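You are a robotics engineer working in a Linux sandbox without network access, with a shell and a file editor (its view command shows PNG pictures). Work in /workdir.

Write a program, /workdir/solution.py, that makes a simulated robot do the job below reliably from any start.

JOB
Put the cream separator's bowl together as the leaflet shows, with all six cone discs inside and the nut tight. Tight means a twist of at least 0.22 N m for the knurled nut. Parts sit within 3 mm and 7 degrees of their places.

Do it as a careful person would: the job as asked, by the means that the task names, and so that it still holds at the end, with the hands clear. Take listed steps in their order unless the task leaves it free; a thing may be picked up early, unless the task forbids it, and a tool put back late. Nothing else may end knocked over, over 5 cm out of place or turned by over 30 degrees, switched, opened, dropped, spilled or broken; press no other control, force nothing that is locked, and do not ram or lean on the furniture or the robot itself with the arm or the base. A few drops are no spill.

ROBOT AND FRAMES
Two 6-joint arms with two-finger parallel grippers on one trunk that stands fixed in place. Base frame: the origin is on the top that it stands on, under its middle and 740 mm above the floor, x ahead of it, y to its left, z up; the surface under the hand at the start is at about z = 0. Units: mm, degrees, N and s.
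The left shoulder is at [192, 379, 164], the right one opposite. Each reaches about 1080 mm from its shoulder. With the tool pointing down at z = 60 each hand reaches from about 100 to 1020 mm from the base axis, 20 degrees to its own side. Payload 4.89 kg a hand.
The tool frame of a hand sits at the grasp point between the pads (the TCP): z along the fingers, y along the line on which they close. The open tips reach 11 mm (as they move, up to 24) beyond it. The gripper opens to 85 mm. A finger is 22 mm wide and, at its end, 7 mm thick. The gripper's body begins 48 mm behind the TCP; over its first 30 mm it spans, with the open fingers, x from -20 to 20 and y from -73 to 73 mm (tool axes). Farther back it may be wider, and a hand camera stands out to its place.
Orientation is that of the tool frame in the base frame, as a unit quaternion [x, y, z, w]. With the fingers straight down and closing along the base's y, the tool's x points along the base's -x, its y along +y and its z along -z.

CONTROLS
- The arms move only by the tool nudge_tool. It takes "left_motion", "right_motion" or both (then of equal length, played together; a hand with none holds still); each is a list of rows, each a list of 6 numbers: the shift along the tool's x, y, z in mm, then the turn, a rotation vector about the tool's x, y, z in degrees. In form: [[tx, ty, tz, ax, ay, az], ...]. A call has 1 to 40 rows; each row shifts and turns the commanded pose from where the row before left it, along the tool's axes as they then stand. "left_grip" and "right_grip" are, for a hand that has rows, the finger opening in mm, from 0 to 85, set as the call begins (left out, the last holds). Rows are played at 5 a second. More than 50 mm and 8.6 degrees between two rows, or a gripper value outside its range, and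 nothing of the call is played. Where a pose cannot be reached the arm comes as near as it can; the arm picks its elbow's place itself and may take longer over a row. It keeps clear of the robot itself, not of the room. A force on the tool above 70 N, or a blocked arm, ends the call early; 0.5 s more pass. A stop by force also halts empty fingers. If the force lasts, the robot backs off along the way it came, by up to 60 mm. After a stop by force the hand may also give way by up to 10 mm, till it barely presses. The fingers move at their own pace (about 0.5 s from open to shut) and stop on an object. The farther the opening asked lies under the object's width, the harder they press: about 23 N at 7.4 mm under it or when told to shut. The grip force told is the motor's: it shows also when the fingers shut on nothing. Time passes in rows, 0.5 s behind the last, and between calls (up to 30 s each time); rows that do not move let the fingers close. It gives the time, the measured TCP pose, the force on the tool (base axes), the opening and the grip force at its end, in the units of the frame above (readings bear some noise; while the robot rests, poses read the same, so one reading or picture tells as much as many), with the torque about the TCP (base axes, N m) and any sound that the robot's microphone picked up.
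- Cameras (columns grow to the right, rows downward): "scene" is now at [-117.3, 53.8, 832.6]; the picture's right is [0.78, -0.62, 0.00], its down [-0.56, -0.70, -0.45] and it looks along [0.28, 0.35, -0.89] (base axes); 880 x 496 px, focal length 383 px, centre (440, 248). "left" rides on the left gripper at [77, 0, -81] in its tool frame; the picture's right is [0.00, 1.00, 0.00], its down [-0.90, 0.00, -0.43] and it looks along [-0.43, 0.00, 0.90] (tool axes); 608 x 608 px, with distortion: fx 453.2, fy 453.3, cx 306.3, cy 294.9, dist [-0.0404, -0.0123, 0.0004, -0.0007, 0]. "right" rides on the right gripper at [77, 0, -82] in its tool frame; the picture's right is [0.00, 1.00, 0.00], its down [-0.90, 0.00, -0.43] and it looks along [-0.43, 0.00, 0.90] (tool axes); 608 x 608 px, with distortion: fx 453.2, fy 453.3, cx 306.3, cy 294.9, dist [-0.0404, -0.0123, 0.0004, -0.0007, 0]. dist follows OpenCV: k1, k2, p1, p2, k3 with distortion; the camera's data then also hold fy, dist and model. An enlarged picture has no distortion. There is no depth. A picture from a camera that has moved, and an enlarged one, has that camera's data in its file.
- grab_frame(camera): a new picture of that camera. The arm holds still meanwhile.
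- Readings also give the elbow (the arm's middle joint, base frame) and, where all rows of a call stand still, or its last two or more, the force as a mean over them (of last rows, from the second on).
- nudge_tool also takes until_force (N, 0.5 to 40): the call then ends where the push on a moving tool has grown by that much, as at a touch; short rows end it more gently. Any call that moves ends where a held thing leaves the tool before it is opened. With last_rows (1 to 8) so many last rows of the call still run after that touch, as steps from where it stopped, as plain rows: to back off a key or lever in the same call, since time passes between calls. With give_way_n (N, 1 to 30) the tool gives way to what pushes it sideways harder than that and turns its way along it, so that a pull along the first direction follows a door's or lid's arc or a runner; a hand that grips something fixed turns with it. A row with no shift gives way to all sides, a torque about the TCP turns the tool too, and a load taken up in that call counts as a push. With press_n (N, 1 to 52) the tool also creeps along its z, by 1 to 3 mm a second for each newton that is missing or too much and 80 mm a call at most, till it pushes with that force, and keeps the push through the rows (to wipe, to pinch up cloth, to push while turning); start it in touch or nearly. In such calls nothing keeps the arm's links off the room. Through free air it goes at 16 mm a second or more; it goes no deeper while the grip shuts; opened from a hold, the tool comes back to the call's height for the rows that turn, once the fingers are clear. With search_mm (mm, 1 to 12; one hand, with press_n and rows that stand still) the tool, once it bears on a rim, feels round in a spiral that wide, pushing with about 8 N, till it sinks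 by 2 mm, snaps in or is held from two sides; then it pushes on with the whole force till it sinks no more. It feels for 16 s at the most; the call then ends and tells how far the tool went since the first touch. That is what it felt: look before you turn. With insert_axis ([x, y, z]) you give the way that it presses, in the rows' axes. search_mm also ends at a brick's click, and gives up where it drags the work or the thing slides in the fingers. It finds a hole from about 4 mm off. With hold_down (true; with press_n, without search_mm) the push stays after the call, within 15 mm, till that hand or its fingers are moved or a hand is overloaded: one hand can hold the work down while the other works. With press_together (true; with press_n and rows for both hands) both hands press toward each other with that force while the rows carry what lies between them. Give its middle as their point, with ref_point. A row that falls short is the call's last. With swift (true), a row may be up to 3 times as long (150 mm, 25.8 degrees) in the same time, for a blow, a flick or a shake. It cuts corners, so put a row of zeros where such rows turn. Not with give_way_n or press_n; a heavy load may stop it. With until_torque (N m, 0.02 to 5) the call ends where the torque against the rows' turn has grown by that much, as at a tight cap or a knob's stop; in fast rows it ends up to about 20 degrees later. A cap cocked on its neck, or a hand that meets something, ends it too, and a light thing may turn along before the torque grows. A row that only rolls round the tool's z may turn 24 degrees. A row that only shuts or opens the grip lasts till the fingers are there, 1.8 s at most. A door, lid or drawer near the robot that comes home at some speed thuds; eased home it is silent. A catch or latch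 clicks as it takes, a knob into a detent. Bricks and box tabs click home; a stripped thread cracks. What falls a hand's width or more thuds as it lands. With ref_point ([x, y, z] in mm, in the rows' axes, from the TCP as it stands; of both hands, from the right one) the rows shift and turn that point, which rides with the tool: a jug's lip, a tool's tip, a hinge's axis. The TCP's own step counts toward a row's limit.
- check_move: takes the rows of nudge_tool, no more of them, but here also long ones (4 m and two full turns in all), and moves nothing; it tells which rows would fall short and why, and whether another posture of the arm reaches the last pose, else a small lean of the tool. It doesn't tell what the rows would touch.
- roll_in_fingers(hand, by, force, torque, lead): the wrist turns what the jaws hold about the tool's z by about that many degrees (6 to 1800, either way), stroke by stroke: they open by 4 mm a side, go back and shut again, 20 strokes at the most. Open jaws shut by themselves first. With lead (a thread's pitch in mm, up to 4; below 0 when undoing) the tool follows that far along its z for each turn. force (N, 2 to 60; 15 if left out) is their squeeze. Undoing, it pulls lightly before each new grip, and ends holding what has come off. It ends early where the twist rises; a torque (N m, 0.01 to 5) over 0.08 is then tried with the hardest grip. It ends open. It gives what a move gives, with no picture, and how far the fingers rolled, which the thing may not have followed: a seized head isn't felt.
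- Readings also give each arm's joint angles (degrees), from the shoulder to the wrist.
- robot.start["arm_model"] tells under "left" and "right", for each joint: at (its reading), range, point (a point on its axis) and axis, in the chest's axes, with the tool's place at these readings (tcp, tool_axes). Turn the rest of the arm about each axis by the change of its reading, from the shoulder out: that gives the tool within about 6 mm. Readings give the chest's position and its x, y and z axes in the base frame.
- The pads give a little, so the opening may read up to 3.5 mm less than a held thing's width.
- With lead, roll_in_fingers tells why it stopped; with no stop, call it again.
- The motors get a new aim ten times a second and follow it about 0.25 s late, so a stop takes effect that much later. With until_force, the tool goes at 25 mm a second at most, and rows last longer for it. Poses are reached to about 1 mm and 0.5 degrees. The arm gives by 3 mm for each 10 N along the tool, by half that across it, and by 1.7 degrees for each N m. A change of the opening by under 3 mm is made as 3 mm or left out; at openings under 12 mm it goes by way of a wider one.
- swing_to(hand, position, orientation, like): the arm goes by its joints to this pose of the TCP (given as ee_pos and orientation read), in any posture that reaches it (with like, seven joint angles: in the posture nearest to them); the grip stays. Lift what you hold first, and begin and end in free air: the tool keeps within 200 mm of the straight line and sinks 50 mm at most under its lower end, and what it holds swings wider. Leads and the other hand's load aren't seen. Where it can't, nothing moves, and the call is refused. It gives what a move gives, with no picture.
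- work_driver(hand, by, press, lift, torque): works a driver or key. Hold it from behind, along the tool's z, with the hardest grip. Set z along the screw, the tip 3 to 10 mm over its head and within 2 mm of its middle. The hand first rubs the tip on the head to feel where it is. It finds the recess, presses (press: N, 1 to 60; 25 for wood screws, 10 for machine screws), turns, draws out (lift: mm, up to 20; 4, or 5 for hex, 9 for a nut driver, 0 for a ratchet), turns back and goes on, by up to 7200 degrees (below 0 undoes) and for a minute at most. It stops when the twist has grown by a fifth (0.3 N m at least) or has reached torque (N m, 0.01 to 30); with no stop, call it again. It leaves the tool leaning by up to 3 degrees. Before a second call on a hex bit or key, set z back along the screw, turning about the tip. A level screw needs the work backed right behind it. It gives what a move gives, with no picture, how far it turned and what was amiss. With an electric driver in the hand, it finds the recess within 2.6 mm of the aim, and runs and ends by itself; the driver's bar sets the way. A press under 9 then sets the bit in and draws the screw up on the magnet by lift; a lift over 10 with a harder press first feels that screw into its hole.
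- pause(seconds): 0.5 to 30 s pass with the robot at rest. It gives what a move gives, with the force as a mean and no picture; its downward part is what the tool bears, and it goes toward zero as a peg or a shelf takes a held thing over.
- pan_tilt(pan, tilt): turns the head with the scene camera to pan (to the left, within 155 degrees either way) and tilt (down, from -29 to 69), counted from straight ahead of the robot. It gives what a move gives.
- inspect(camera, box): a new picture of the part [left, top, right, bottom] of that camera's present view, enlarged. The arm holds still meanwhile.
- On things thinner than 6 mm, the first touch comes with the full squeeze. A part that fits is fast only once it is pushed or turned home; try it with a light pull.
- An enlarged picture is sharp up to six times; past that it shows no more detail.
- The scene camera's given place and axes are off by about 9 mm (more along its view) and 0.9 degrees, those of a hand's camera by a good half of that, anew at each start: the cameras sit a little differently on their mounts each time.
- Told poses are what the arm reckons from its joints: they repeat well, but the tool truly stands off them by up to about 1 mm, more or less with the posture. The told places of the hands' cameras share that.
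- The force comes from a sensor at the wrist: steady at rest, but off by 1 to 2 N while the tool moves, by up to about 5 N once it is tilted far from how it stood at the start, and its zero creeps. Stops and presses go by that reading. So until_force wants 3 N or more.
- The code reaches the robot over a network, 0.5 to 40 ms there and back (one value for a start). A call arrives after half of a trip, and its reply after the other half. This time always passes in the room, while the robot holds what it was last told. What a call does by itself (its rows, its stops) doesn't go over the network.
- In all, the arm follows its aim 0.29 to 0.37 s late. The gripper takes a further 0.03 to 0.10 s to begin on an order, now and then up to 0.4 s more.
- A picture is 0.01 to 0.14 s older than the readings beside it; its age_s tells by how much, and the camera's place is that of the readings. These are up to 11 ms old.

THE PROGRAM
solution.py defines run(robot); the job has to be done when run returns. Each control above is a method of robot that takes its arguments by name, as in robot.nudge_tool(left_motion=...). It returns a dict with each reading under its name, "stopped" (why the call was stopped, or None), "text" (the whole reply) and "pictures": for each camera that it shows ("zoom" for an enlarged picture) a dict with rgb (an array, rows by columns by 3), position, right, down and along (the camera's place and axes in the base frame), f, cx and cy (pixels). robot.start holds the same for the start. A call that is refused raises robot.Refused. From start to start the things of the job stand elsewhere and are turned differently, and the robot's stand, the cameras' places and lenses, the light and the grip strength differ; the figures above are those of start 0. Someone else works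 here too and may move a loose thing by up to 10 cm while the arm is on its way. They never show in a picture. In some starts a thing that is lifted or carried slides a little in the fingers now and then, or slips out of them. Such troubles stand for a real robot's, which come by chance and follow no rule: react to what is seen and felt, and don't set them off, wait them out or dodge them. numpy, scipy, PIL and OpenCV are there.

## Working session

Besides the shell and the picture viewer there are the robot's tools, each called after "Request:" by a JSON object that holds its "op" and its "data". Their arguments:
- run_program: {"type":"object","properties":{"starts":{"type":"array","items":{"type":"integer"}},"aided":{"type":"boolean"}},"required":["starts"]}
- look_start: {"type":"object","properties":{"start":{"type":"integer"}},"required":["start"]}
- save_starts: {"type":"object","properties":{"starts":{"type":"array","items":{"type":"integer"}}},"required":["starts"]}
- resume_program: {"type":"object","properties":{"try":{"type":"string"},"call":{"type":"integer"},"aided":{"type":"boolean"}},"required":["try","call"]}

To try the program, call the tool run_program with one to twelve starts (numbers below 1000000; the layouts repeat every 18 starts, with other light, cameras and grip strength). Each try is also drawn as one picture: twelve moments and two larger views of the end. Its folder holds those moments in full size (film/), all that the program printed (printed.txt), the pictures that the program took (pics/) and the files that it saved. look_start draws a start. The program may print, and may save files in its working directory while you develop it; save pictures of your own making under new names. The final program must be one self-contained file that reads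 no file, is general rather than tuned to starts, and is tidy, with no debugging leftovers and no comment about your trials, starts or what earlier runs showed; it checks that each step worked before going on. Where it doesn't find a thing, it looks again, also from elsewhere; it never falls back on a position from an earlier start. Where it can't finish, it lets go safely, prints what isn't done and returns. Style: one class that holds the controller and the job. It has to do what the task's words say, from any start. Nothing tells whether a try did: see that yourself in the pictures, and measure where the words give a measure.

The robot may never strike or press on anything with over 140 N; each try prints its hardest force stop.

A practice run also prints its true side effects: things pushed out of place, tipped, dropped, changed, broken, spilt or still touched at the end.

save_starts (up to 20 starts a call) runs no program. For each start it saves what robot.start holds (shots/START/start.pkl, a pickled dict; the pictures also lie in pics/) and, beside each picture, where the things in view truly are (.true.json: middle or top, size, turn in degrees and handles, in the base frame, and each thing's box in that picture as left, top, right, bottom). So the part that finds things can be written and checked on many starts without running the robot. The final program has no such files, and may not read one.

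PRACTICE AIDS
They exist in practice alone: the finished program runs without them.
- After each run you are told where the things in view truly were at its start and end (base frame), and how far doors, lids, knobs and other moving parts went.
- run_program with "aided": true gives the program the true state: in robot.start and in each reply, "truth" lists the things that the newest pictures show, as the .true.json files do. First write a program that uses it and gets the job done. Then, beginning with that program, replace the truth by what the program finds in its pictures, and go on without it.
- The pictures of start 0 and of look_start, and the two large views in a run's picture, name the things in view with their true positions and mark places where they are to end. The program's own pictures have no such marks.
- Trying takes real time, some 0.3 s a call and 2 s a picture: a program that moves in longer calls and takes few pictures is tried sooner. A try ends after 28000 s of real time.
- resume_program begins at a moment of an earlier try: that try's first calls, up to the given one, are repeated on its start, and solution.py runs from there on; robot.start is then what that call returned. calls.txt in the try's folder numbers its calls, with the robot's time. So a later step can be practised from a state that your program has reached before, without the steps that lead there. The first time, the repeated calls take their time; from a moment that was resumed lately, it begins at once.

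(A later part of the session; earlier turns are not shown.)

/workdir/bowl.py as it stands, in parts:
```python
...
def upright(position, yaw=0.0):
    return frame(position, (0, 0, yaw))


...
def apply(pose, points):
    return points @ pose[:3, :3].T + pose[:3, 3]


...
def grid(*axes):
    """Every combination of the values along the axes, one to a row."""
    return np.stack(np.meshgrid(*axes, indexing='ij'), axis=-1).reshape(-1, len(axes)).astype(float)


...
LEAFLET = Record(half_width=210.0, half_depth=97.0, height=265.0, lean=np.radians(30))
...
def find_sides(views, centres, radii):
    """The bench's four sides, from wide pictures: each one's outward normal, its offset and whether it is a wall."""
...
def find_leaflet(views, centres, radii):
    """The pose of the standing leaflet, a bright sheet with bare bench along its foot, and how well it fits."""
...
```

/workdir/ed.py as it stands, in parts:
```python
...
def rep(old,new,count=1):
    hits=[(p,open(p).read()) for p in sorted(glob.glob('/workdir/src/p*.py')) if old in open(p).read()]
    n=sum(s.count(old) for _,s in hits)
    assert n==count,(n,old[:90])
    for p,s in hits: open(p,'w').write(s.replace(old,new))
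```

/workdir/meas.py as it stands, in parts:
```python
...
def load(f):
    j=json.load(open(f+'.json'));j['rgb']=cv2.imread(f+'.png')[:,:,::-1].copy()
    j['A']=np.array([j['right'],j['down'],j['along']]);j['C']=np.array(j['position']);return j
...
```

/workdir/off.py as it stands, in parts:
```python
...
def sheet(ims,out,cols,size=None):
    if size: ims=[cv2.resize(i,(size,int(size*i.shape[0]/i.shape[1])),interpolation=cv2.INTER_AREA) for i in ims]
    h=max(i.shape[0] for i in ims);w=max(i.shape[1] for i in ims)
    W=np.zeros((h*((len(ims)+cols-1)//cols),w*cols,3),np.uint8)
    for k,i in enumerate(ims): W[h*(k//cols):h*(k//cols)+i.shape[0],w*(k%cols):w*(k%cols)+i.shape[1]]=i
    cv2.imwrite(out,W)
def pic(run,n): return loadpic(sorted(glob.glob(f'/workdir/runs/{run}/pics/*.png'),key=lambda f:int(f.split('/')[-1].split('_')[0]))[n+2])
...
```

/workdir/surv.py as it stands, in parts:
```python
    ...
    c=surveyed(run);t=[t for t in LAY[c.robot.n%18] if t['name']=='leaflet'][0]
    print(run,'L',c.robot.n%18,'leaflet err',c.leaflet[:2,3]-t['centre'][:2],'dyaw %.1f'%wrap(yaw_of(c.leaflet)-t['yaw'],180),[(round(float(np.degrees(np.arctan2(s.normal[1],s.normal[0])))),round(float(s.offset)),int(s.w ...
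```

```bash
cd /workdir && R=$(cat survey_runs.txt); set -- $R; n=$#; h=$((n/2)); (timeout 560 python3 surv.py ${@:1:$h} > sv1.txt 2>&1 &) ; timeout 560 python3 surv.py ${@:$((h+1))} > sv2.txt 2>&1; sleep 15; cat sv1.txt sv2.txt | sed 's/_start/ /; s/leaflet err//; s/, /,/g' | sort -k4,4n -k1,1n
```

```text
017 108 L 0  [-18.7   2.7] dyaw 2.1 [(44,1178,1),(134,328,0),(-136,322,0),(-45,542,1)]
025 198 L 0  [-32. -17.] dyaw 2.5 [(45,1099,1),(135,325,0),(-135,325,0),(-45,541,1)]
029 234 L 0  [-19.  -3.] dyaw 0.8 [(46,1102,1),(136,322,0),(-135,328,0),(-44,529,1)]
032 270 L 0  [-35.6 -22.4] dyaw 4.8 [(44,1116,1),(134,328,0),(-136,322,0),(-45,553,1)]
035 306 L 0  [-8. -4.] dyaw 1.9 [(44,1137,1),(134,328,0),(-136,322,0),(-45,554,1)]
017 109 L 1  [-39.  -1.] dyaw 5.6 [(46,1119,1),(136,322,0),(-135,328,0),(-44,542,1)]
022 19 L 1  [12.3 32.3] dyaw -1.8 [(44,1194,1),(134,341,0),(-136,316,0),(-47,542,1)]
025 199 L 1  [-37.  -10.5] dyaw 5.0 [(45,1115,1),(135,325,0),(-135,325,0),(-45,537,1)]
028 217 L 1  [-39.  -9.] dyaw 3.8 [(44,1108,1),(134,330,0),(-136,319,0),(-46,540,1)]
029 235 L 1  [30.3  5. ] dyaw 1.4 [(45,1161,1),(135,325,0),(-135,325,0),(-45,572,1)]
035 307 L 1  [ 1.6 -1.6] dyaw -0.1 [(46,1111,1),(136,322,0),(-135,328,0),(-44,539,1)]
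017 110 L 2  [ 22.5 -12.8] dyaw 0.8 [(90,768,0),(180,48,0),(-90,694,1),(0,839,1)]
025 200 L 2  [-11.3 -14.7] dyaw 0.9 [(90,585,0),(180,70,0),(-90,677,1),(0,780,1)]
029 236 L 2  [ 0. 20.] dyaw -1.2 [(0,800,1),(90,608,1),(180,64,0),(-90,648,0)]
032 272 L 2  [11.  3.] dyaw -1.2 [(0,808,1),(90,496,0),(180,64,0),(-90,664,1)]
033 290 L 2  [ 5.9 -6.3] dyaw 1.8 [(0,800,1),(90,616,1),(180,64,0),(-90,672,0)]
034 290 L 2  [ 5.6 -7.3] dyaw 1.6 [(0,800,1),(90,616,1),(180,64,0),(-90,672,0)]
017 111 L 3  [  8.6 -17. ] dyaw -2.5 [(90,582,0),(180,58,0),(-90,570,0),(0,788,1)]
028 219 L 3  [-10.3   3. ] dyaw -0.5 [(1,770,1),(91,881,1),(-179,75,0),(-89,569,0)]
033 291 L 3  [2.  9.5] dyaw -0.2 [(1,784,1),(91,888,1),(-179,66,0),(-89,557,0)]
034 291 L 3  [1.3 9.9] dyaw -0.2 [(1,782,1),(91,888,1),(-179,66,0),(-89,556,0)]
017 112 L 4  [-10.3  -2.7] dyaw 1.6 [(45,1128,1),(135,325,0),(-135,325,0),(-45,539,1)]
022 22 L 4  [-8. -5.] dyaw 2.0 [(46,1113,1),(136,322,0),(-135,328,0),(-44,547,1)]
025 202 L 4  [ -8. -13.] dyaw -0.0 [(46,1090,1),(136,319,0),(-134,330,0),(-44,538,1)]
028 220 L 4  [-12.7 -17. ] dyaw -0.4 [(44,1092,1),(134,330,0),(-136,319,0),(-46,540,1)]
030 256 L 4  [14. 11.] dyaw 3.2 [(46,1151,0),(136,316,0),(-134,333,0),(-44,577,1)]
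032 274 L 4  [-7.7  2.4] dyaw 2.3 [(46,1118,1),(136,319,0),(-134,330,0),(-44,548,1)]
033 292 L 4  [ 8. -1.] dyaw 2.7 [(47,1144,1),(137,313,0),(-133,336,0),(-43,564,1)]
035 310 L 4  [-5.6 -6.8] dyaw 0.4 [(44,1146,1),(134,333,0),(-136,316,0),(-47,537,1)]
017 113 L 5  [5. 0.] dyaw -0.6 [(45,1138,1),(135,325,0),(-135,325,0),(-45,572,1)]
028 221 L 5  [ 7.  14.9] dyaw 1.1 [(50,1118,1),(140,310,0),(-130,353,0),(-40,535,1)]
029 239 L 5  [ -5.8 -27.2] dyaw 1.2 [(45,1099,1),(135,325,0),(-135,334,0),(-45,566,1)]
030 257 L 5  [ 8.3 -3.1] dyaw 3.2 [(45,1167,1),(135,325,0),(-135,325,0),(-45,566,1)]
033 293 L 5  [-9.  0.] dyaw 1.1 [(45,1127,1),(135,325,0),(-135,325,0),(-45,527,1)]
034 293 L 5  [-10.8   0.3] dyaw 1.0 [(45,1127,1),(135,325,0),(-135,325,0),(-45,523,1)]
035 311 L 5  [  3.  -10.2] dyaw 2.0 [(45,1135,1),(135,325,0),(-135,325,0),(-45,557,1)]
017 114 L 6  [-9. -7.] dyaw 1.0 [(44,1122,1),(134,328,0),(-136,322,0),(-45,550,1)]
028 222 L 6  [ 7.6 -8.6] dyaw -0.2 [(45,1139,1),(135,325,0),(-135,325,0),(-45,563,1)]
030 258 L 6  [-28.7  -7. ] dyaw 3.5 [(45,1099,1),(135,325,0),(-135,325,0),(-45,550,1)]
033 294 L 6  [-0.7  1. ] dyaw 1.3 [(46,1131,0),(136,316,0),(-134,333,0),(-44,553,1)]
034 294 L 6  [-0.7  1. ] dyaw 1.3 [(46,1131,0),(136,316,0),(-134,333,0),(-44,553,1)]
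017 115 L 7  [ 10.3 -13. ] dyaw 1.4 [(45,1138,1),(135,325,0),(-135,325,0),(-45,567,1)]
028 223 L 7  [1.5 3. ] dyaw -0.3 [(44,1153,1),(134,328,0),(-136,322,0),(-45,552,1)]
030 259 L 7  [ 3.1 18.1] dyaw 1.2 [(45,1134,1),(135,325,0),(-135,325,0),(-45,521,1)]
032 277 L 7  [-4. -9.] dyaw -0.3 [(42,1129,1),(132,342,0),(-138,306,0),(-48,541,1)]
033 295 L 7  [-4.  -1.4] dyaw 1.7 [(45,1128,1),(135,325,0),(-135,325,0),(-45,543,1)]
018 134 L 8  [-48.7 -26.7] dyaw 1.4 [(46,1067,1),(136,322,0),(-135,328,0),(-44,536,1)]
028 224 L 8  [ 5.1 -8.9] dyaw -0.6 [(44,1148,1),(134,333,0),(-136,316,0),(-47,560,1)]
030 260 L 8  [-10. -10.] dyaw 1.5 [(42,1130,1),(132,339,0),(-138,315,0),(-48,549,1)]
033 296 L 8  [ -5.3 -24.7] dyaw 1.6 [(45,1122,1),(135,325,0),(-135,325,0),(-45,567,1)]
035 314 L 8  [10.7  6.7] dyaw 3.1 [(46,1147,1),(136,319,0),(-134,330,0),(-44,560,1)]
018 117 L 9  [10.   8.7] dyaw 1.2 [(46,1172,1),(136,316,0),(-134,333,0),(-44,565,1)]
028 225 L 9  [ 0.7 -7.3] dyaw -0.2 [(49,1107,0),(139,300,0),(-131,348,0),(-41,557,1)]
032 279 L 9  [ 2.  -0.7] dyaw 2.1 [(46,1132,1),(136,319,0),(-134,330,0),(-44,555,1)]
033 297 L 9  [-14.  -8.] dyaw -1.2 [(46,1117,1),(136,322,0),(-135,328,0),(-44,538,1)]
034 297 L 9  [-13.2  -7.6] dyaw -0.6 [(45,1116,1),(135,325,0),(-135,325,0),(-45,539,1)]
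018 118 L 10  [7.7 1.1] dyaw 1.4 [(1,809,1),(91,769,1),(-179,53,0),(-89,491,0)]
019 28 L 10  [1.4 6.7] dyaw 0.8 [(0,800,1),(90,624,1),(180,64,0),(-90,490,0)]
020 28 L 10  [2.  4.8] dyaw 0.7 [(0,800,1),(90,624,0),(180,64,0),(-90,490,0)]
021 28 L 10  [1.9 7.5] dyaw 1.0 [(0,800,1),(90,776,0),(180,64,0),(-90,490,0)]
025 208 L 10  [ -6.2 -22.8] dyaw -0.9 [(0,784,1),(90,736,1),(180,80,0),(-90,490,0)]
029 244 L 10  [ 13.  -14.8] dyaw 0.7 [(0,816,1),(90,584,0),(180,48,0),(-90,688,0)]
034 298 L 10  [  9.6 -18.6] dyaw 1.1 [(89,601,1),(179,61,0),(-91,686,0),(-1,815,1)]
018 119 L 11  [5.6 2.7] dyaw 0.8 [(48,1134,1),(138,314,0),(-132,339,0),(-43,566,1)]
029 245 L 11  [  6. -24.] dyaw 0.1 [(45,1122,1),(135,325,0),(-135,325,0),(-45,568,1)]
018 120 L 12  [-6. -6.] dyaw 0.1 [(44,1111,1),(134,328,0),(-136,322,0),(-45,539,1)]
028 228 L 12  [  6. -14.] dyaw -0.1 [(45,1128,1),(135,325,0),(-135,325,0),(-45,566,1)]
029 246 L 12  [-16.  -19.3] dyaw -0.3 [(45,1094,1),(135,325,0),(-135,325,0),(-45,550,1)]
030 264 L 12  [-6.  2.] dyaw 0.9 [(45,1088,0),(135,325,0),(-135,325,0),(-45,555,1)]
035 318 L 12  [5.2 2. ] dyaw 2.1 [(48,1059,1),(138,303,0),(-132,345,0),(-42,562,1)]
018 121 L 13  [-6.9 -1. ] dyaw -0.9 [(0,784,1),(90,872,1),(180,72,0),(-90,552,0)]
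025 211 L 13  [ 28. -11.] dyaw -2.1 [(0,808,1),(90,864,0),(180,48,0),(-90,584,0)]
032 283 L 13  [ 12. -27.] dyaw 1.1 [(0,856,1),(90,632,0),(180,56,0),(-90,600,1)]
034 301 L 13  [ 23.3 -23. ] dyaw 1.2 [(0,808,1),(90,632,0),(180,40,0),(-90,584,0)]
018 122 L 14  [-6.3 -3.7] dyaw -0.5 [(46,1115,1),(136,322,0),(-135,328,0),(-44,542,1)]
028 230 L 14  [  9. -11.] dyaw -0.5 [(46,1102,1),(136,322,0),(-135,328,0),(-44,550,1)]
018 123 L 15  [-11.  -6.] dyaw 1.6 [(48,1095,1),(138,310,0),(-132,339,0),(-43,553,1)]
029 249 L 15  [-3.8 -6.8] dyaw 0.7 [(45,409,0),(135,325,0),(-135,325,0),(-45,551,1)]
034 303 L 15  [ -7. -16.] dyaw 0.8 [(45,409,0),(135,325,0),(-135,325,0),(-45,549,1)]
018 124 L 16  [ 12. -12.] dyaw 0.4 [(47,1155,1),(137,313,0),(-133,336,0),(-43,583,1)]
022 16 L 16  [ -4. -17.] dyaw -0.1 [(46,1111,1),(136,322,0),(-135,328,0),(-44,563,1)]
028 232 L 16  [-6.7 15. ] dyaw 0.2 [(45,1171,1),(135,336,0),(-135,325,0),(-45,556,1)]
030 268 L 16  [-1.7 -2.1] dyaw 1.2 [(46,1134,1),(136,319,0),(-134,330,0),(-44,557,1)]
032 286 L 16  [-24.    3.6] dyaw 2.4 [(45,1127,1),(135,325,0),(-135,325,0),(-45,551,1)]
035 322 L 16  [-2.4 -5. ] dyaw 0.1 [(45,1117,1),(135,325,0),(-135,325,0),(-45,545,1)]
018 125 L 17  [  2. -14.] dyaw 3.2 [(44,1078,1),(134,328,0),(-136,322,0),(-45,556,1)]
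028 233 L 17  [-20.4   6. ] dyaw 0.0 [(45,1052,1),(135,328,0),(-135,325,0),(-45,516,1)]
030 269 L 17  [-6. -6.] dyaw 1.7 [(44,1086,1),(134,328,0),(-136,322,0),(-45,544,1)]
032 287 L 17  [-14. -10.] dyaw -0.8 [(44,1046,1),(134,328,0),(-136,322,0),(-45,535,1)]
035 323 L 17  [-12.  -4.] dyaw 1.7 [(40,1091,1),(130,353,0),(-140,294,0),(-50,430,0)]
```

```bash
cd /workdir && python3 t_sides.py 034_start303 && python3 - <<'EOF'
import pickle,numpy as np
LAY=pickle.load(open('/workdir/layouts.pkl','rb'))
for n in range(18):
    t=[t for t in LAY[n] if t['name']=='leaflet'][0]
    az=0 if n in (2,3,10,13) else -45
    nrm=np.array([np.cos(np.radians(az)),np.sin(np.radians(az))]); tan=np.array([-nrm[1],nrm[0]])
    P=np.array([x['centre'][:2] for x in LAY[n] if x['name']!='leaflet'])
    print(n,np.round(t['centre'][:2]),round(t['yaw']),'along n %.0f t %.0f'%(nrm@t['centre'][:2],tan@t['centre'][:2]),'parts n %.0f..%.0f t %.0f..%.0f'%((P@nrm).min(),(P@nrm).max(),(P@tan).min(),(P@tan).max()))
EOF
```

```text
0 [534.  48.] -150 along n 344 t 412 parts n -124..90 t 127..706
1 [603. 153.] -153 along n 318 t 535 parts n -80..197 t 113..706
2 [588.  76.] -77 along n 588 t 76 parts n 108..343 t -244..356
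3 [589. 153.] -83 along n 589 t 153 parts n 81..358 t -210..456
4 [554.  81.] -125 along n 334 t 449 parts n -124..138 t 98..706
5 [505.  40.] -130 along n 329 t 385 parts n -143..163 t 119..706
6 [534.  39.] -140 along n 350 t 405 parts n -134..120 t 129..706
7 [504.  37.] -124 along n 330 t 383 parts n -124..90 t 76..706
8 [588. 142.] -139 along n 315 t 516 parts n -155..90 t 118..706
9 [562.  82.] -131 along n 339 t 455 parts n -142..103 t 106..706
10 [575. 122.] -76 along n 575 t 122 parts n 139..372 t -333..356
11 [574. 120.] -130 along n 321 t 491 parts n -86..231 t 133..706
12 [506.  54.] -139 along n 320 t 396 parts n -170..123 t 105..706
13 [572. 283.] -83 along n 572 t 283 parts n 171..340 t -203..456
14 [567. 139.] -130 along n 303 t 499 parts n -168..194 t 132..706
15 [579. 106.] -136 along n 334 t 484 parts n -79..195 t 178..706
16 [520.  85.] -129 along n 308 t 428 parts n -186..180 t 76..706
17 [442. -26.] -140 along n 331 t 294 parts n -93..136 t 49..655
```

View /workdir/sides.png

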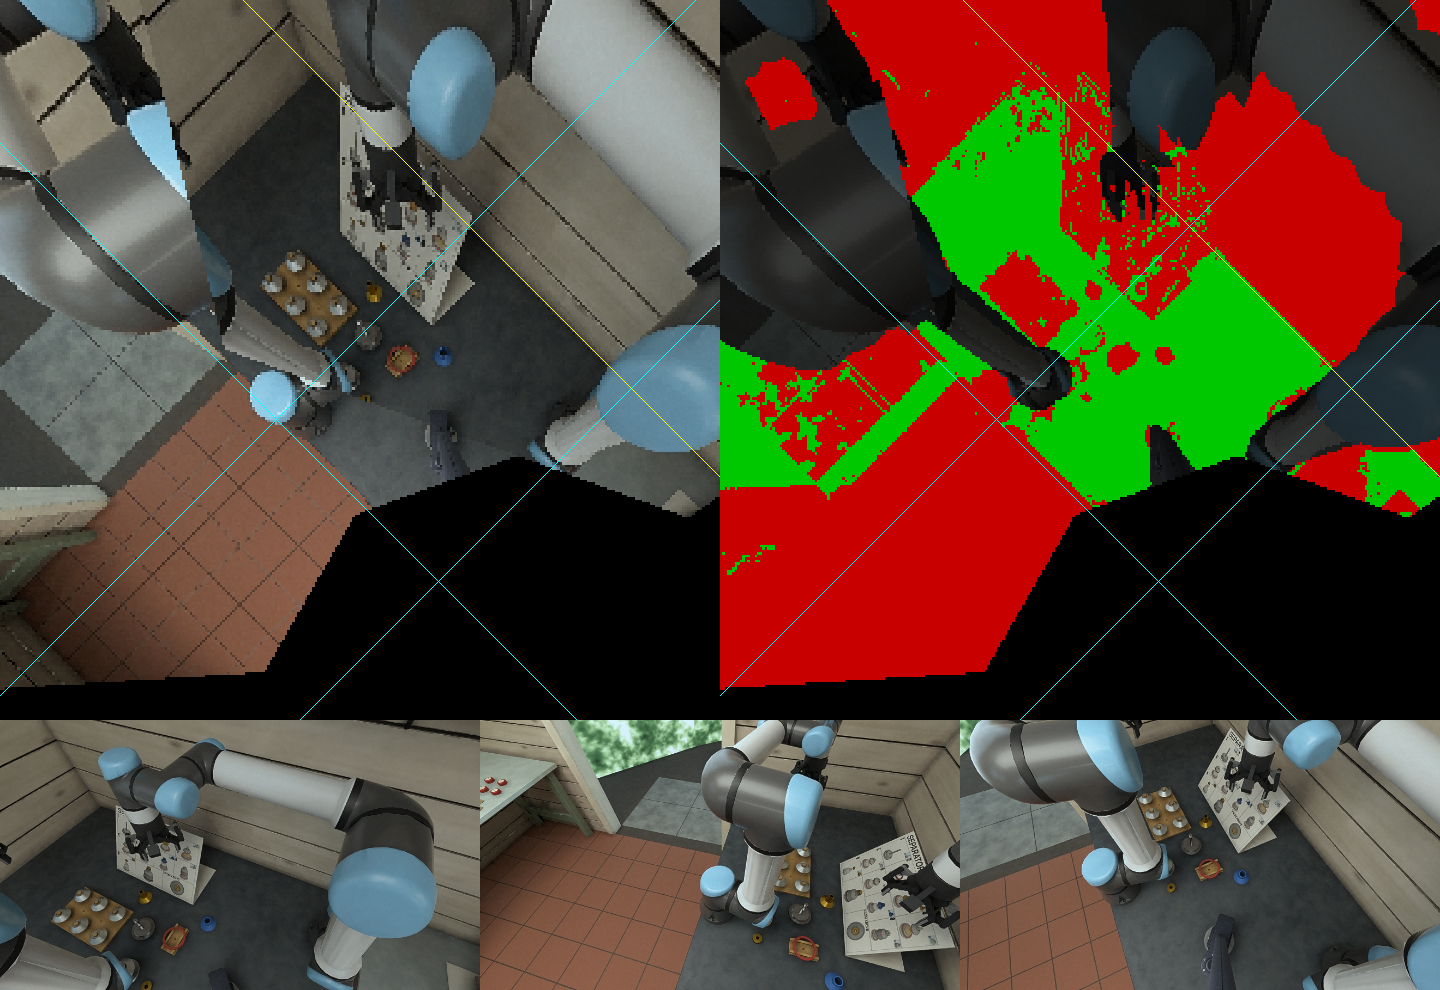

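```bash
cd /workdir && cp -r src old/src_035 && cat ed.py && python3 - <<'EOF'
from ed import rep
rep('''def find_sides(views, centres, radii):
    """The bench's four sides, from wide pictures: each one's outward normal, its offset and whether it is a wall."""
''','''def find_sides(views, centres, radii, leaflet):
    """The bench's four sides, from wide pictures: each one's outward normal, its offset and whether it is a wall.
    The bench is what lies round the robot's foot and beside the leaflet. The leaflet hides much of the side behind it,
    which is therefore always taken for a wall, with room for the shoulders to turn."""
''')
rep('''    top = (labels == np.bincount(labels[(labels > 0) & (np.linalg.norm(cells, axis=1) < 400)]).argmax())
''','''    beside = apply(leaflet, grid([-LEAFLET.half_width - 50, LEAFLET.half_width + 50], [-LEAFLET.half_depth], [0]))
    around = [(np.linalg.norm(cells - place, axis=1) < reach) & (labels > 0)
              for place, reach in ((np.zeros(3), 400), (beside[0], 90), (beside[1], 90))]
    top = np.isin(labels, [np.bincount(labels[near]).argmax() for near in around if near.any()])
''')
rep('''        sides.append(Record(normal=normal, offset=max(offset, robot + 70),
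                            wall=counts.max() >= 30 and offset > robot + 165))
''','''        behind_leaflet = normal @ leaflet[:3, 1] > 0.71
        sides.append(Record(normal=normal, offset=max(offset, robot + (190 if behind_leaflet else 70)),
                            wall=behind_leaflet or counts.max() >= 30 and offset > robot + 165))
''')
rep('''        self.sides = find_sides(self.head_views, *robot)
        self.leaflet = find_leaflet(self.head_views, *robot)[0]
''','''        self.leaflet = find_leaflet(self.head_views, *robot)
        self.sides = find_sides(self.head_views, *robot, self.leaflet)
''')
rep('''    """The pose of the standing leaflet, a bright sheet with bare bench along its foot, and how well it fits."""''','''    """The pose of the standing leaflet, a bright sheet with bare bench along its foot."""''')
rep('''    return upright((x, y, 0), yaw), values.max()''','''    return upright((x, y, 0), yaw)''')
EOF
grep -n "find_leaflet\|find_sides" *.py | grep -v "^bowl.py\|^solution.py" | head; R=$(cat survey_runs.txt); set -- $R; n=$#; h=$((n/2)); (timeout 560 python3 surv.py ${@:1:$h} > sv1b.txt 2>&1 &) ; timeout 560 python3 surv.py ${@:$((h+1))} > sv2b.txt 2>&1; sleep 15; diff <(cat sv1.txt sv2.txt) <(cat sv1b.txt sv2b.txt) | grep '^[<>]' | sed 's/leaflet err.*dyaw//; s/, /,/g'
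```

```text
import glob
def rep(old,new,count=1):
    hits=[(p,open(p).read()) for p in sorted(glob.glob('/workdir/src/p*.py')) if old in open(p).read()]
    n=sum(s.count(old) for _,s in hits)
    assert n==count,(n,old[:90])
    for p,s in hits: open(p,'w').write(s.replace(old,new))
< 028_start233 L 17  0.0 [(45,1052,1),(135,328,0),(-135,325,0),(-45,516,1)]
> 028_start233 L 17  0.0 [(45,1052,1),(135,328,0),(-135,325,0),(-45,529,1)]
< 029_start249 L 15  0.7 [(45,409,0),(135,325,0),(-135,325,0),(-45,551,1)]
> 029_start249 L 15  0.7 [(45,1093,0),(135,325,0),(-135,325,0),(-45,550,1)]
< 030_start259 L 7  1.2 [(45,1134,1),(135,325,0),(-135,325,0),(-45,521,1)]
> 030_start259 L 7  1.2 [(45,1134,1),(135,325,0),(-135,325,0),(-45,529,1)]
< 032_start277 L 7  -0.3 [(42,1129,1),(132,342,0),(-138,306,0),(-48,541,1)]
> 032_start277 L 7  -0.3 [(42,1129,1),(132,342,0),(-138,306,0),(-48,542,1)]
< 033_start293 L 5  1.1 [(45,1127,1),(135,325,0),(-135,325,0),(-45,527,1)]
> 033_start293 L 5  1.1 [(45,1127,1),(135,325,0),(-135,325,0),(-45,529,1)]
< 034_start293 L 5  1.0 [(45,1127,1),(135,325,0),(-135,325,0),(-45,523,1)]
> 034_start293 L 5  1.0 [(45,1127,1),(135,325,0),(-135,325,0),(-45,529,1)]
< 034_start303 L 15  0.8 [(45,409,0),(135,325,0),(-135,325,0),(-45,549,1)]
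> 034_start303 L 15  0.8 [(45,1103,1),(135,325,0),(-135,325,0),(-45,551,1)]
< 035_start323 L 17  1.7 [(40,1091,1),(130,353,0),(-140,294,0),(-50,430,0)]
> 035_start323 L 17  1.7 [(40,1091,1),(130,353,0),(-140,294,0),(-50,550,1)]
```

```bash
cd /workdir && head -c 5000 runs/035_start310/log.txt; echo; head -40 runs/035_start310/calls.txt | cut -c1-170; cat debug.py
```

```text
  #1 pan_tilt {'pan': -20, 'tilt': 52} None
  #2 pic1 (1) scene None
  #3 pan_tilt {'pan': 60, 'tilt': 52} None
  #4 pic2 (1) scene None
  #5 pan_tilt {'pan': 20, 'tilt': 63} None
  #6 pic3 (1) scene None
STEP 1 sealing ring call 6
  #7 pic4 (3) scene [368, 204, 634, 354]
NOTE top(124,12,0)0.95 seal(245,118,14)0.89 hood(78,115,0)0.89 nut(297,204,0)0.87 disc(351,155,0)0.74 missing ['base', 'cone disc']
  #8 pan_tilt {'pan': -20, 'tilt': 52} None
  #9 pic5 (1) scene [123, 244, 389, 394]
NOTE top(124,12,0)0.95 seal(253,124,14)0.91 nut(306,210,0)0.89 hood(78,115,0)0.89 cone(429,457,27)0.88 cone(500,525,27)0.84 cone(425,319,27)0.81 cone(358,389,27)0.80 cone(496,387,27)0.79 cone(567,455,27)0.78 disc(360,161,0)0.74 missing ['base']
  #10 t19.8 (8) r rows19  [311.5, 157.1, 361.0] [ 54.  17.  68.  85.  90. -52.] F [0.4, 0.0, 0.5] Tz 0.02 w 85.2 0.0  
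  #11 pic6 (1) right 
NOTE top(123,4,0)0.95 nut(295,205,0)0.89 seal(243,116,14)0.88 hood(73,109,0)0.86 cone(500,525,27)0.84 disc(352,157,0)0.83 cone(343,389,27)0.83 cone(412,460,27)0.82 cone(414,320,27)0.75 cone(553,460,27)0.74 cone(484,390,27)0.74 missing ['base']
  #12 pan_tilt {'pan': 20, 'tilt': 63} None
  #13 pic7 (1) scene [205, 285, 471, 435]
NOTE top(123,4,0)0.95 nut(295,205,0)0.89 seal(243,116,14)0.88 hood(78,115,0)0.87 cone(500,525,27)0.84 disc(352,157,0)0.83 cone(343,389,27)0.83 cone(412,460,27)0.82 cone(414,320,27)0.75 cone(553,460,27)0.74 cone(484,390,27)0.74 missing ['base']
  #14 pan_tilt {'pan': 60, 'tilt': 52} None
  #15 pic8 (1) scene [327, 183, 593, 333]
NOTE top(123,4,0)0.95 nut(295,205,0)0.89 seal(243,116,14)0.88 hood(78,115,0)0.87 cone(500,525,27)0.84 disc(352,157,0)0.83 cone(343,389,27)0.83 cone(404,306,27)0.82 cone(412,460,27)0.82 cone(473,373,27)0.78 cone(553,460,27)0.74 missing ['base']
  #16 t36.3 (5) r rows7  [390.8, 241.6, 321.7] [ 53.  34.  49.  83.  90. -26.] F [-0.1, 0.0, 0.1] Tz -0.01 w 85.2 0.1  
  #17 pic9 (1) right 
NOTE top(123,4,0)0.95 nut(292,203,0)0.90 seal(243,116,14)0.88 disc(350,154,0)0.87 hood(78,115,0)0.87 cone(411,457,27)0.86 cone(341,386,27)0.86 cone(480,528,27)0.79 cone(412,317,27)0.78 cone(481,387,27)0.77 cone(551,458,27)0.76 missing ['base']
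  #18 t44.9 (8) r rows16  [103.2, -20.0, 385.5] [ 64. -15.  97.  82.  90.  90.] F [0.4, 0.5, 0.4] Tz -0.01 w 85.2 0.1  
  #19 pic10 (1) right 
NOTE top(129,14,0)0.96 nut(301,215,0)0.91 seal(251,126,14)0.87 cone(411,457,27)0.86 cone(341,386,27)0.86 hood(80,119,0)0.85 cone(480,528,27)0.79 cone(412,317,27)0.78 cone(481,387,27)0.77 cone(551,458,27)0.76 disc(358,166,0)0.65 missing ['base']
  #20 t54.1 (9) r rows13  [116.7, -114.3, 329.1] [ 54. -30. 114.  85.  90. 156.] F [0.0, 0.3, 0.6] Tz 0.0 w 85.2 0.1  
  #21 pic11 (1) right 
NOTE top(129,14,0)0.96 nut(301,215,0)0.91 seal(251,126,14)0.87 cone(411,457,27)0.86 cone(341,386,27)0.86 hood(80,119,0)0.85 cone(480,528,27)0.79 cone(412,317,27)0.78 cone(481,387,27)0.77 cone(551,458,27)0.76 disc(358,166,0)0.65 missing ['base']
PLAN right False None 7.8s
TROUBLE no clear way for the right hand | truth [('cone disc', [345.0, 382.0, 36.0], 0), ('cone disc', [413.0, 450.0, 36.0], 0), ('cone disc', [481.0, 518.0, 36.0], 0), ('cone disc', [413.0, 314.0, 36.0], 0), ('cone disc', [481.0, 382.0, 36.0], 0), ('cone disc', [549.0, 450.0, 36.0], 0), ('disc carr', [352.0, 157.0, 25.0], 0), ('top disc', [129.0, 10.0, 17.0], 0), ('sealing r', [247.0, 118.0, 17.0], 0), ('bowl hood', [81.0, 112.0, 36.0], 0), ('knurled n', [297.0, 205.0, 8.0], 0), ('leaflet', [554.0, 81.0, 133.0], 0)]
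  #22 t65.3 (10) r rows2  [116.8, -114.2, 329.1] [ 54. -30. 114.  85.  90. 156.] F [0.0, 0.4, 0.9] Tz 0.0 w 85.2 0.1  
STEP 1 sealing ring call 22
  #23 pan_tilt {'pan': -20, 'tilt': 52} None
  #24 pic12 (1) scene [164, 265, 430, 415]
      any base [262.6 464.2  62.1] lean 136 score 0.34
      any base [323.4 497.1  29.1] lean 108 score 0.42
      any base [ 343.1 -178.5   46.5] lean 86 score 0.25
NOTE top(129,14,0)0.96 seal(253,124,14)0.91 nut(301,215,0)0.91 cone(429,457,27)0.86 cone(341,386,27)0.86 hood(80,119,0)0.85 cone(425,319,27)0.82 cone(480,528,27)0.79 cone(567,455,27)0.78 cone(496,387,27)0.77 disc(360,161,0)0.76 missing ['base']
  #25 pan_tilt {'pan': 20, 'tilt': 63} None
  #26 pic13 (1) scene [348, 204, 614, 354]
      any base [-33.5 252.9  58.3] lean 84 score 0.19
      any base [162.2 347.4  54.4] lean 148 score 0.50
      any base [ 308.7 -255.4   89.9] lean 149 score 0.36
NOTE top(129,14,0)0.96 seal(253,124,14)0.91 nut(301,215,0)0.91 hood(78,114,0)0.87 cone(429,457,27)0.86 cone(341,386,27)0.86 cone(425,319,27)0.82 cone(480,528,27)0.79 cone(567,455,27)0.78 cone(496,387,27)0.77 disc(360,161,0)0.76 missing ['base']
  #27 pan_tilt {'pan': -20, 'tilt': 52} None
  #28 pic14 (1) scene [102, 204, 368, 354]
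      any base [600.2 606.7  38.8] lean 133 score 0.19
NOTE top(129,14,0)0.96 seal(253,124,14)0.91 nut(301,215,0)0.91 hood(78,114,0)0.87 cone(429,457,27)0.86 cone(341,386,27)0.86 cone(500,525,27)0.85 cone(425,319,27)0.82 cone(567,455,27)0.80 cone(496,387,27)0.77 disc(360,161
1 1.7 s pan_tilt
2 1.8 s grab_frame
3 3.7 s pan_tilt
4 3.8 s grab_frame
5 5.3 s pan_tilt
6 5.3 s grab_frame
7 7.9 s inspect
8 11.9 s pan_tilt
9 11.9 s inspect
10 19.8 s nudge_tool
11 19.8 s inspect
12 27.8 s pan_tilt
13 27.8 s inspect
14 31.4 s pan_tilt
15 31.5 s inspect
16 36.3 s nudge_tool
17 36.3 s inspect
18 44.9 s nudge_tool
19 44.9 s inspect
20 54.1 s nudge_tool
21 54.1 s inspect
22 65.3 s nudge_tool
23 67.3 s pan_tilt
24 67.4 s inspect
25 78.1 s pan_tilt
26 78.1 s inspect
27 88.5 s pan_tilt
28 88.5 s inspect
29 95.6 s pan_tilt
30 95.6 s inspect
31 102.0 s pan_tilt
32 102.0 s inspect
33 111.9 s nudge_tool
34 111.9 s inspect
35 114.0 s nudge_tool
36 114.1 s inspect
37 116.1 s nudge_tool
38 116.2 s inspect
39 120.4 s nudge_tool
40 120.4 s inspect


# ======================================================================= development wrapper (aided runs only)
import time as _time, traceback as _tb
np.set_printoptions(precision=1,suppress=True,linewidth=200)
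_TN={'separator bowl base':'base','bowl hood':'hood','knurled nut':'nut'}
_log=open('log.txt','w')
def log(*a): print(*a,file=_log,flush=True)
class Dbg(BowlAssembler):
    n=0;truth=[];npic=0
    def call(s,control,**a):
        t0=_time.time();r=super().call(control,**a);s.n+=1;dt=_time.time()-t0
        if control in('inspect','grab_frame'): s.truth=r.get('truth') or [];s.npic+=1;log(f"  #{s.n} pic{s.npic} ({dt:.0f}) {a['camera']} {a.get('box') if a['camera']=='scene' else ''}")
        elif control=='nudge_tool':
            h='left' if 'left_motion' in a else 'right'
            log(f"  #{s.n} t{r['time_s']} ({dt:.0f}) {h[0]} rows{len(a[h+'_motion'])}",{k:v for k,v in a.items() if 'motion' not in k and 'grip' not in k} or '',r[h+'_ee_pos'],s.joints(h).round(),'F',r[h+'_force'],'Tz',r[h+'_wrist_torque'][2],'w',r[h+'_gripper_width'],r[h+'_grip_force'],(r['stopped'] or '').replace('stopped in ','').replace('the force on the tool changed by as much as was asked','TOUCH').split('; the commanded')[0][:130],[l[:150] for l in r['text'].split('\n') if not l.startswith(('left','right','chest','head','time_s','stopped','truth'))] or '')
        else: log(f"  #{s.n}",control,a if control!='swing_to' else np.array(a['like']).round(),r['stopped'])
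        return r
    def cmp(s,tag,part,pose):
        ts=[t for t in s.truth if _TN.get(t['name'],t['name'])==part.name]
        c=apply(pose,part.height/2*UP)
        if not ts: log(tag,part.name,pose[:3,3],'no truth');return
        t=min(ts,key=lambda t:np.linalg.norm(c-t['centre']))
        log(tag,part.name,pose[:3,3],f"lean {lean_of(pose):.1f} yaw {yaw_of(pose):.1f} | err",c-t['centre'],'tilt',t['tilt'],f"dyaw {wrap(yaw_of(pose)-t['yaw'],60):.1f}" if part.hexagons and part.name!='base' else '')
    def take_note(s,v):
        super().take_note(v);log('NOTE',' '.join(f'{t.part.name.split()[0][:4]}({t.pose[0,3]:.0f},{t.pose[1,3]:.0f},{t.pose[2,3]:.0f}){t.score:.2f}' for t in s.things),'missing',[p.name for p in s.missing()])
    def locate(s,h,v,t): super().locate(h,v,t);s.cmp('LOCATE',t.part,t.pose)
    def study(s,h,t): super().study(h,t);s.cmp('STUDY',t.part,t.pose)
    def put_down(s,h,sites): log('PUTDOWN',h,s.load.part.name,'tilt %.0f'%tilt_of(inverse(s.load.pose)));super().put_down(h,sites)
    def measure_load(s,v):
        old=s.load.pose;super().measure_load(v);d=inverse(old)@s.load.pose;s.cmp(f'LOAD moved {d[:3,3]} {turn_of(d)}',s.load.part,v.tool@s.load.pose)
    def measure_bowl(s,v):
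        super().measure_bowl(v);s.cmp('BOWL',s.bowl.part,s.bowl.pose)
        for t in s.truth:
            if t['name']=='disc carrier' and 2<=s.done<8: log('   carrier dyaw',round(wrap(yaw_of(s.bowl.pose)-t['yaw'],60),1))
    def calibrate(s,h):
        log('CALIBRATE',h);super().calibrate(h);d=inverse(CAMERA_MOUNT)@s.mounts[h];log('MOUNT',d[:3,3],turn_of(d).round(2).tolist())
    def take(s,h,t): log('TAKE',h,t.part.name,t.pose[:3,3]);super().take(h,t)
    def plan(s,h,g,shun_other):
        t0=_time.time();p=super().plan(h,g,shun_other)
        if p is None or len(p)>2 or shun_other: log('PLAN',h,shun_other,None if p is None else p.round().astype(int).tolist(),'%.1fs'%(_time.time()-t0))
        return p
    def find_last_part(s,h,part,foot):
        try:
            r=super().find_last_part(h,part,foot);s.cmp(f'SEAT {r[1]} want {foot:.1f}',part,r[0]);return r
        finally: log('ONBOWL',[(t['name'][:9],t['foot_top_z'][0],t['tilt']) for t in s.truth if s.bowl and np.hypot(*(np.array(t['centre'][:2])-s.bowl.pose[:2,3]))<30])
    def do_step(s,*a):
        log(f'STEP {s.done+1} {a[0].name} call {s.n}')
        try: super().do_step(*a)
        except RuntimeError as e: log('TROUBLE',e,'| truth',[(t['name'][:9],t['centre'],t['tilt']) for t in s.truth]);print(f'[call {s.n}]',end=' ');raise
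_fit=fit
def fit(view,part,*a,**k):
    p,sup=_fit(view,part,*a,**k);log(f'      fit {part.name} {p[:3,3]} lean {lean_of(p):.1f} sup {sup:.2f} like {likeness(view,part,p,a[2] if len(a)>2 else ()):.2f}');return p,sup
_sm=solve_mount
def solve_mount(*a):
    r=_sm(*a);log('   solve err %.2f'%r[2],r[1]);return r
_fa=fit_any_way
def fit_any_way(view,part,place):
    f=_fa(view,part,place);log(f'      any {part.name} {middle_of(part,f.pose)} lean {lean_of(f.pose):.0f} score {f.score:.2f}');return f
import pickle as _pk,resource as _rs
_mv=make_view;_views=open('views.pkl','wb')
def make_view(p,*a):
    v=_mv(p,*a);_pk.dump(dict(n=D.npic,pose=v.pose,f=v.f,centre=v.centre,tool=v.tool,opening=v.opening,truth=D.truth,step=D.done,load=D.load and (D.load.part.name,D.load.pose)),_views);_views.flush();return v
def run(robot):
    global D
    t0=_time.time();d=D=Dbg(robot)
    try: d.run()
    except Exception: _tb.print_exc(file=_log);print(_tb.format_exc()[-600:])
    print(f"calls {d.n} pics {d.npic} sim {d.reading['time_s']} real {_time.time()-t0:.0f} cpu {_time.process_time():.0f} mem {_rs.getrusage(0).ru_maxrss//1024}");_log.close()
```

```bash
cd /workdir && python3 - <<'EOF'
from off import *
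r='035_start310'
ims=[pic(r,n)['rgb'][:,:,::-1] for n in (3,7,8,6,9,10,11,13)]
sheet(ims,'tmp.png',4,size=400)
EOF
cat fake.py
```

```text
"""kinematic stand-in for the simulator: tests planning only. usage: fake.py seed layout..."""
import sys,pickle,glob,os,time,traceback
os.environ['OMP_NUM_THREADS']=os.environ['OPENBLAS_NUM_THREADS']='1'
exec(compile(''.join(open(f'/workdir/src/{f}.py').read() for f in ('p1_geo','p2_vision','p2b_room','p3_arm','p4_job')),'bowl','exec'))
np.set_printoptions(precision=0,suppress=True,linewidth=200)
TN={'separator bowl base':BASE,'sealing ring':RING,'disc carrier':CARRIER,'cone disc':DISC,'top disc':TOP_DISC,'bowl hood':HOOD,'knurled nut':NUT}
DATA={int(f.split('start')[1].split('/')[0])%18:f for f in glob.glob('/workdir/runs/01[78]_*/data.pkl')}
V=os.environ.get('V')
def settle(part,pose,lean=None,az=None):
    m=middle_of(part,pose)
    if lean is None:
        l=lean_of(pose);lean=0 if l<62 else 180 if l>part.lying+24 else part.lying;az=np.degrees(np.arctan2(pose[1,2],pose[0,2]))+90
    if lean==0: return upright((*m[:2],0),yaw_of(pose))
    p=frame(m,lean*heading(az))@frame(-part.height/2*UP);return raised(p,-heights_of(part,p)[0])
def seen_as(o): return turned_over(o.part,o.pose) if o.part.reversible and o.pose[2,2]<-.01 else o.pose.copy()
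class Robot:
    class Refused(Exception): pass
    def __init__(s,layout,seed):
        s.d=pickle.load(open(DATA[layout],'rb'));s.rng=np.random.default_rng(seed*100+layout);st=s.d['start'];s.seed=seed
        tr=dict(enumerate(pickle.load(open('/workdir/layouts.pkl','rb'))[layout]))
        s.obj=[Record(part=TN[t['name']],pose=upright((*t['centre'][:2],TN[t['name']].rests[0]),t['yaw'] if TN[t['name']].hexagons else 0)) for t in tr.values() if t['name'] in TN]
        assert len(s.obj)==12,len(s.obj)
        s.base=next(o for o in s.obj if o.part is BASE);s.on=[]
        s.q={h:np.delete(st[h+'_joint angles'],2) for h in HANDS};s.w={h:85. for h in HANDS};s.held=None;s.head=(0,0);s.t=0;s.calls=0
        s.cmd={h:linkage(h,s.q[h]).tool[0] for h in HANDS};s.start=s.read();s.turned=0;s.events=[];s.moves=list(s.rng.uniform(10,500,2 if seed else 0))
    def read(s,stopped=None):
        r={'stopped':stopped,'head pan, tilt':s.head,'time_s':s.t};s.calls+=1
        for h in HANDS:
            T=linkage(h,s.q[h]).tool[0]
            r.update({h+'_ee_pos':T[:3,3],h+'_orientation':Rotation.from_matrix(T[:3,:3]).as_quat(),h+'_joint angles':np.insert(s.q[h],2,0),h+'_gripper_width':s.w[h],h+'_grip_force':25.,h+'_force':[0,0,-6 if s.held and s.held[1].part is NUT else 0],h+'_wrist_torque':[0,0,.4*(s.w[h]<40)]})
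        return r
    def someone(s):
        if not s.moves or s.t<min(s.moves): return
        tools=[linkage(h,s.q[h]).tool[0] for h in HANDS]
        loose=[o for o in s.obj if all(o is not x for x in s.on) and o.part not in(DISC,RING) and all(np.linalg.norm(t[:3,3]-o.pose[:3,3])>230 for t in tools)]
        loose+=[o for o in loose if o is s.base]*2
        if not loose: return
        s.moves.remove(min(s.moves));o=loose[s.rng.integers(len(loose))];c=s.ctl
        for _ in range(100):
            p=o.pose[:3,3]+s.rng.uniform(50,100)*heading(s.rng.uniform(0,360))
            cyl=[k for x in s.obj if x is not o and all(x is not y for y in s.on) for k in cylinders_round(x.part,x.pose)]+c.fixtures+MAST_FOOT+COLUMN['left']+COLUMN['right']
            if gap_to_cylinders(p[None],cyl)[0]>o.part.radius+12 and gap_to_leaflet(p[None],c.leaflet)[0]>o.part.radius+12 and c.on_bench(p[None],60)[0]:
                d=frame(p-o.pose[:3,3]);s.events.append(f'{o.part.name}{o.pose[:2,3]}->{p[:2]}@{c.done}')
                for x in [o]+(s.on if o is s.base else []): x.pose=d@x.pose
                return
    def pan_tilt(s,pan,tilt): s.head=(pan,tilt);s.t+=1;return s.read()
    def wide(s): return s.d['wide'][HEAD_POSES.index(s.head)]
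    def grab_frame(s,camera): return {**s.read(),'pictures':{'scene':s.wide()}}
    def inspect(s,camera,box):
        s.t+=1
        if camera=='scene': w=s.wide();p={**w,'rgb':None,'size':np.array([box[2]-box[0],box[3]-box[1]]),'cx':w['cx']-box[0],'cy':w['cy']-box[1],'head':True}
        else: p=dict(rgb=None,size=np.array([608,608]),f=453.,cx=304,cy=304,head=False,hand=camera)
        return {**s.read(),'pictures':{'zoom':p}}
    def swing_to(s,hand,position,orientation,like):
        s.q[hand]=np.delete(like,2);s.cmd[hand]=linkage(hand,s.q[hand]).tool[0];s.t+=1.1;s.carry(hand);s.clash();return s.read()
    def clash(s):
        (a,ra),(b,rb)=[arm_spheres(h,s.q[h],hand_spheres(s.w[h])) for h in HANDS]
        g=(cdist(a[0],b[0])-ra[:,None]-rb).min()
        if g<-5 and not any(e.startswith('ARMS') for e in s.events[-1:]): s.events.append(f'ARMS{g:.0f}@{s.ctl.done}')
    def carry(s,h):
        if s.held and s.held[0]==h:
            new=s.cmd[h]@s.held[2]
            if s.held[1] is s.base:
                for x in s.on: x.pose=new@inverse(s.base.pose)@x.pose
            s.held[1].pose=new
    def nudge_tool(s,**a):
        h='left' if 'left_motion' in a else 'right';g=a[h+'_grip'];T=s.cmd[h];s.t+=.5+.2*len(a[h+'_motion']);s.someone()
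        if g==0 and s.w[h]>0 and not(s.held and s.held[0]==h):
            near=[o for o in s.obj if all(o is not x for x in s.on[:10]) and apart(o.pose,T)<(50 if o.part is RING else 22+55*has_fallen(o.pose)) and T[2,3]<heights_of(o.part,o.pose)[1]+30]
            o=max(near,key=lambda o:o.pose[2,3]) if near else None
            s.w[h]=width_at(o.part,tilt_of(inverse(o.pose)@T)) if o else 0.
            if o and all(o is not x for x in s.on): s.held=(h,o,inverse(T)@o.pose)
        elif g>0:
            s.w[h]=g
            if s.held and s.held[0]==h:
                o=s.held[1];s.held=None
                if o is not s.base and apart(o.pose,s.base.pose)<3: o.pose=upright((*s.base.pose[:2,3],STEPS[len(s.on)][1]+10*(o.part is NUT)),yaw_of(o.pose));s.on.append(o)
                else: o.pose=settle(o.part,o.pose)
        for row in a[h+'_motion']:
            row=np.array(row);assert np.linalg.norm(row[:3])<=50 and np.linalg.norm(row[3:])<=24
            T=T@frame(row[:3],row[3:]);stop=None
            if s.held and s.held[0]==h and 'until_force' in a:
                o=s.held[1];p=T@s.held[2]
                floor=(THREAD_TOP if o.part is NUT and p[2,2]>0 else STEPS[len(s.on)][1]) if o is not s.base and apart(p,s.base.pose)<3 else 0
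                low=heights_of(o.part,p)[0]
                if low<floor: T=raised(T,floor-low);stop='touch'
            if s.held and 'press_n' in a and s.held[1].pose[2,2]<0: T=raised(T,91-heights_of(NUT,T@s.held[2])[0])
            if 'until_torque' in a:
                s.turned+=row[5];s.on[-1].pose[2,3]=max(91,101-s.turned/180)
                if s.turned>1800: stop='torque'
            q=joints_for(h,T)
            if not np.isfinite(q).all(): s.events.append('UNREACHABLE');stop='short';break
            q[5]=s.q[h][5]+wrap(q[5]-s.q[h][5]);q[3]=s.q[h][3]+wrap(q[3]-s.q[h][3])
            if abs(q-s.q[h]).max()>40: s.events.append(f'JUMP{s.q[h]}{q}')
            if abs(q[5])>172: s.events.append(f'SPIN{q}')
            s.q[h]=q;s.cmd[h]=T;s.carry(h);s.clash()
            if stop: break
        if V: print('   ',h[0],len(a[h+'_motion']),s.cmd[h][:3,3],s.q[h],s.w[h])
        return s.read(stop)
real_make_view=make_view
def make_view(p,pose=None,tool=None,opening=None):
    if p['rgb'] is not None: return real_make_view(p)
    if pose is None: pose=np.eye(4);pose[:3]=np.c_[p['right'],p['down'],p['along'],p['position']]
    return Record(size=p['size'],pose=pose,f=p['f'],centre=np.array([p['cx'],p['cy']]),tool=tool,opening=opening,head=p['head'],hand=p.get('hand'))
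def real(part):
    if any(part is b for b in BOWLS) or part.name=='base': return [R.base]
    return [o for o in R.obj if o.part.name==part.name]
def visible(view,part,pose,share=.6):
    pts=apply(pose,part.radius*heading(np.arange(0,360,30)))
    ok=in_sight(view,pts,[]) & ~R.ctl.hidden(view.pose[:3,3],pts+10*UP,HANDS if view.head else [OTHER[view.hand]])
    return ok.mean()>share
def detect(view,parts):
    out=[]
    for part in parts:
        for o in real(part):
            ext=np.vstack([part.radius*heading(np.arange(0,360,45)),part.height*UP])
            if all(o is not x for x in R.on) and o.pose[2,3]<30 and lean_of(seen_as(o))<5 and in_picture(view,apply(o.pose,ext)).all() and visible(view,part,o.pose):
                out.append(Record(part=part,pose=frame(R.err if view.head else (0,0,0))@seen_as(o),score=.8+.1*(not view.head)))
    return out
def fit(view,part,guess,spread,others=(),pivot=None):
    o=min(real(part),key=lambda o:np.linalg.norm(o.pose[:3,3]-guess[:3,3]))
    p=same(o,guess)
    return (p,.9) if apart(p,guess)<spread[0]+4 else (guess,.2)
def same(o,guess): return turned_over(o.part,o.pose) if o.part.reversible and o.pose[:3,2]@guess[:3,2]<0 else o.pose.copy()
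def likeness(view,part,pose,others=()):
    o=min(real(part),key=lambda o:np.linalg.norm(o.pose[:3,3]-pose[:3,3]))
    return .9 if np.linalg.norm(same(o,pose)[:3,3]-pose[:3,3])<1 and visible(view,part,pose,.35) else .1
def has_colour(*a): return True
def patches_of(view,part): return [middle_of(part,o.pose) for o in real(part) if all(o is not x for x in R.on) and visible(view,part,o.pose)]
def agreement(view,part,pose): return likeness(view,part,pose)
def best_of(views,part,poses):
    p=max(poses,key=lambda p:likeness(views[-1],part,p)+likeness(views[0],part,p));return p,max(likeness(v,part,p) for v in views)
def fit_any_way(view,part,place):
    o=min(real(part),key=lambda o:np.linalg.norm(o.pose[:3,3]-place))
    return Record(part=part,pose=seen_as(o) if np.linalg.norm((middle_of(part,o.pose)-place)[:2])<30 else frame(place),score=.8)
class Ctl(BowlAssembler):
    def survey(s):
        f=f'/tmp/survey{L}.pkl'
        if not os.path.exists(f):
            super().survey();pickle.dump((s.sides,s.leaflet,[Record(size=v.size,pose=v.pose,f=v.f,centre=v.centre) for v in s.head_views]),open(f,'wb'))
        s.sides,s.leaflet,s.head_views=pickle.load(open(f,'rb'))
        if R.seed:
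            s.leaflet=s.leaflet@upright((*R.rng.normal(0,8,2),0),R.rng.normal(0,2))
            for x in s.sides: x.offset+=R.rng.normal(0,10)
    def follow(s,h,corners,ending=()):
        if s.carries(h):
            z=max((linkage(h,postures_between(a,b)).tool@s.load.pose)[:,2,3].max() for a,b in zip(corners,corners[1:]))
            if z>175: s.log.append(f'^{z:.0f}')
        super().follow(h,corners,ending)
    dropped=()
    def thread_on(s,h,foot):
        o=R.held[1];part=o.part
        if not os.environ.get('DROP') or part is DISC or part.name in s.dropped: return super().thread_on(h,foot)
        s.dropped+=(part.name,);rng=R.rng;share=rng.random()
        cyl=[k for x in R.obj if x is not o and all(x is not y for y in R.on) for k in cylinders_round(x.part,x.pose)+stand_under(x.part,x.pose)]+s.fixtures+BODY
        lean=0 if part is RING else rng.choice([part.lying,part.lying,180] if part in(NUT,TOP_DISC) else [part.lying,0])
        while True:
            p=(share*o.pose[:3,3]+(1-share)*R.base.pose[:3,3]+rng.normal(0,55,3))*[1,1,0];r=np.hypot(part.radius,part.height/2*(lean>0))
            if gap_to_cylinders(p[None],cyl)[0]>r and gap_to_leaflet(p[None],s.leaflet)[0]>r+5 and s.on_bench(p[None],30)[0]: break
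        o.pose=settle(part,upright(p),lean,rng.uniform(0,360));R.held=None;R.w[h]=0.;s.log.append(f'DROP{p[:2]}{lean}')
        s.set_fingers(h,0)
    def take(s,h,t):
        t.part is DISC and os.environ.get('DROP') or s.log.append(h[0].upper()+':'+t.part.name.split()[0][:4]);V and print('TAKE',h,t.part.name,t.pose[:3,3]);super().take(h,t)
    def put_down(s,h,sites): a=s.tool(h);super().put_down(h,sites);s.log.append(f'->{s.things[-1].pose[:2,3]}{lean_of(s.things[-1].pose):.0f}')
    def plan(s,h,g,shun_other):
        p=super().plan(h,g,shun_other)
        if V: print('PLAN',h,shun_other,s.joints(h),g,None if p is None else len(p))
        return p
    def look_from_elsewhere(s,*a): s.log.append('?');return super().look_from_elsewhere(*a)
if __name__=='__main__':
  seed=int(sys.argv[1])
  for L in (map(int,sys.argv[2:]) if sys.argv[2:] else range(18)):
    R=Robot(L,seed);R.err=np.r_[R.rng.normal(0,9,2),0];c=R.ctl=Ctl(R);c.log=[];t0=time.time()
    try: c.run()
    except Exception: traceback.print_exc()
    print(f'== L{L} seed{seed} done {c.done} sim {R.t:.0f} calls {R.calls} cpu {time.time()-t0:.0f}',' '.join(c.log),R.events,flush=True)
```

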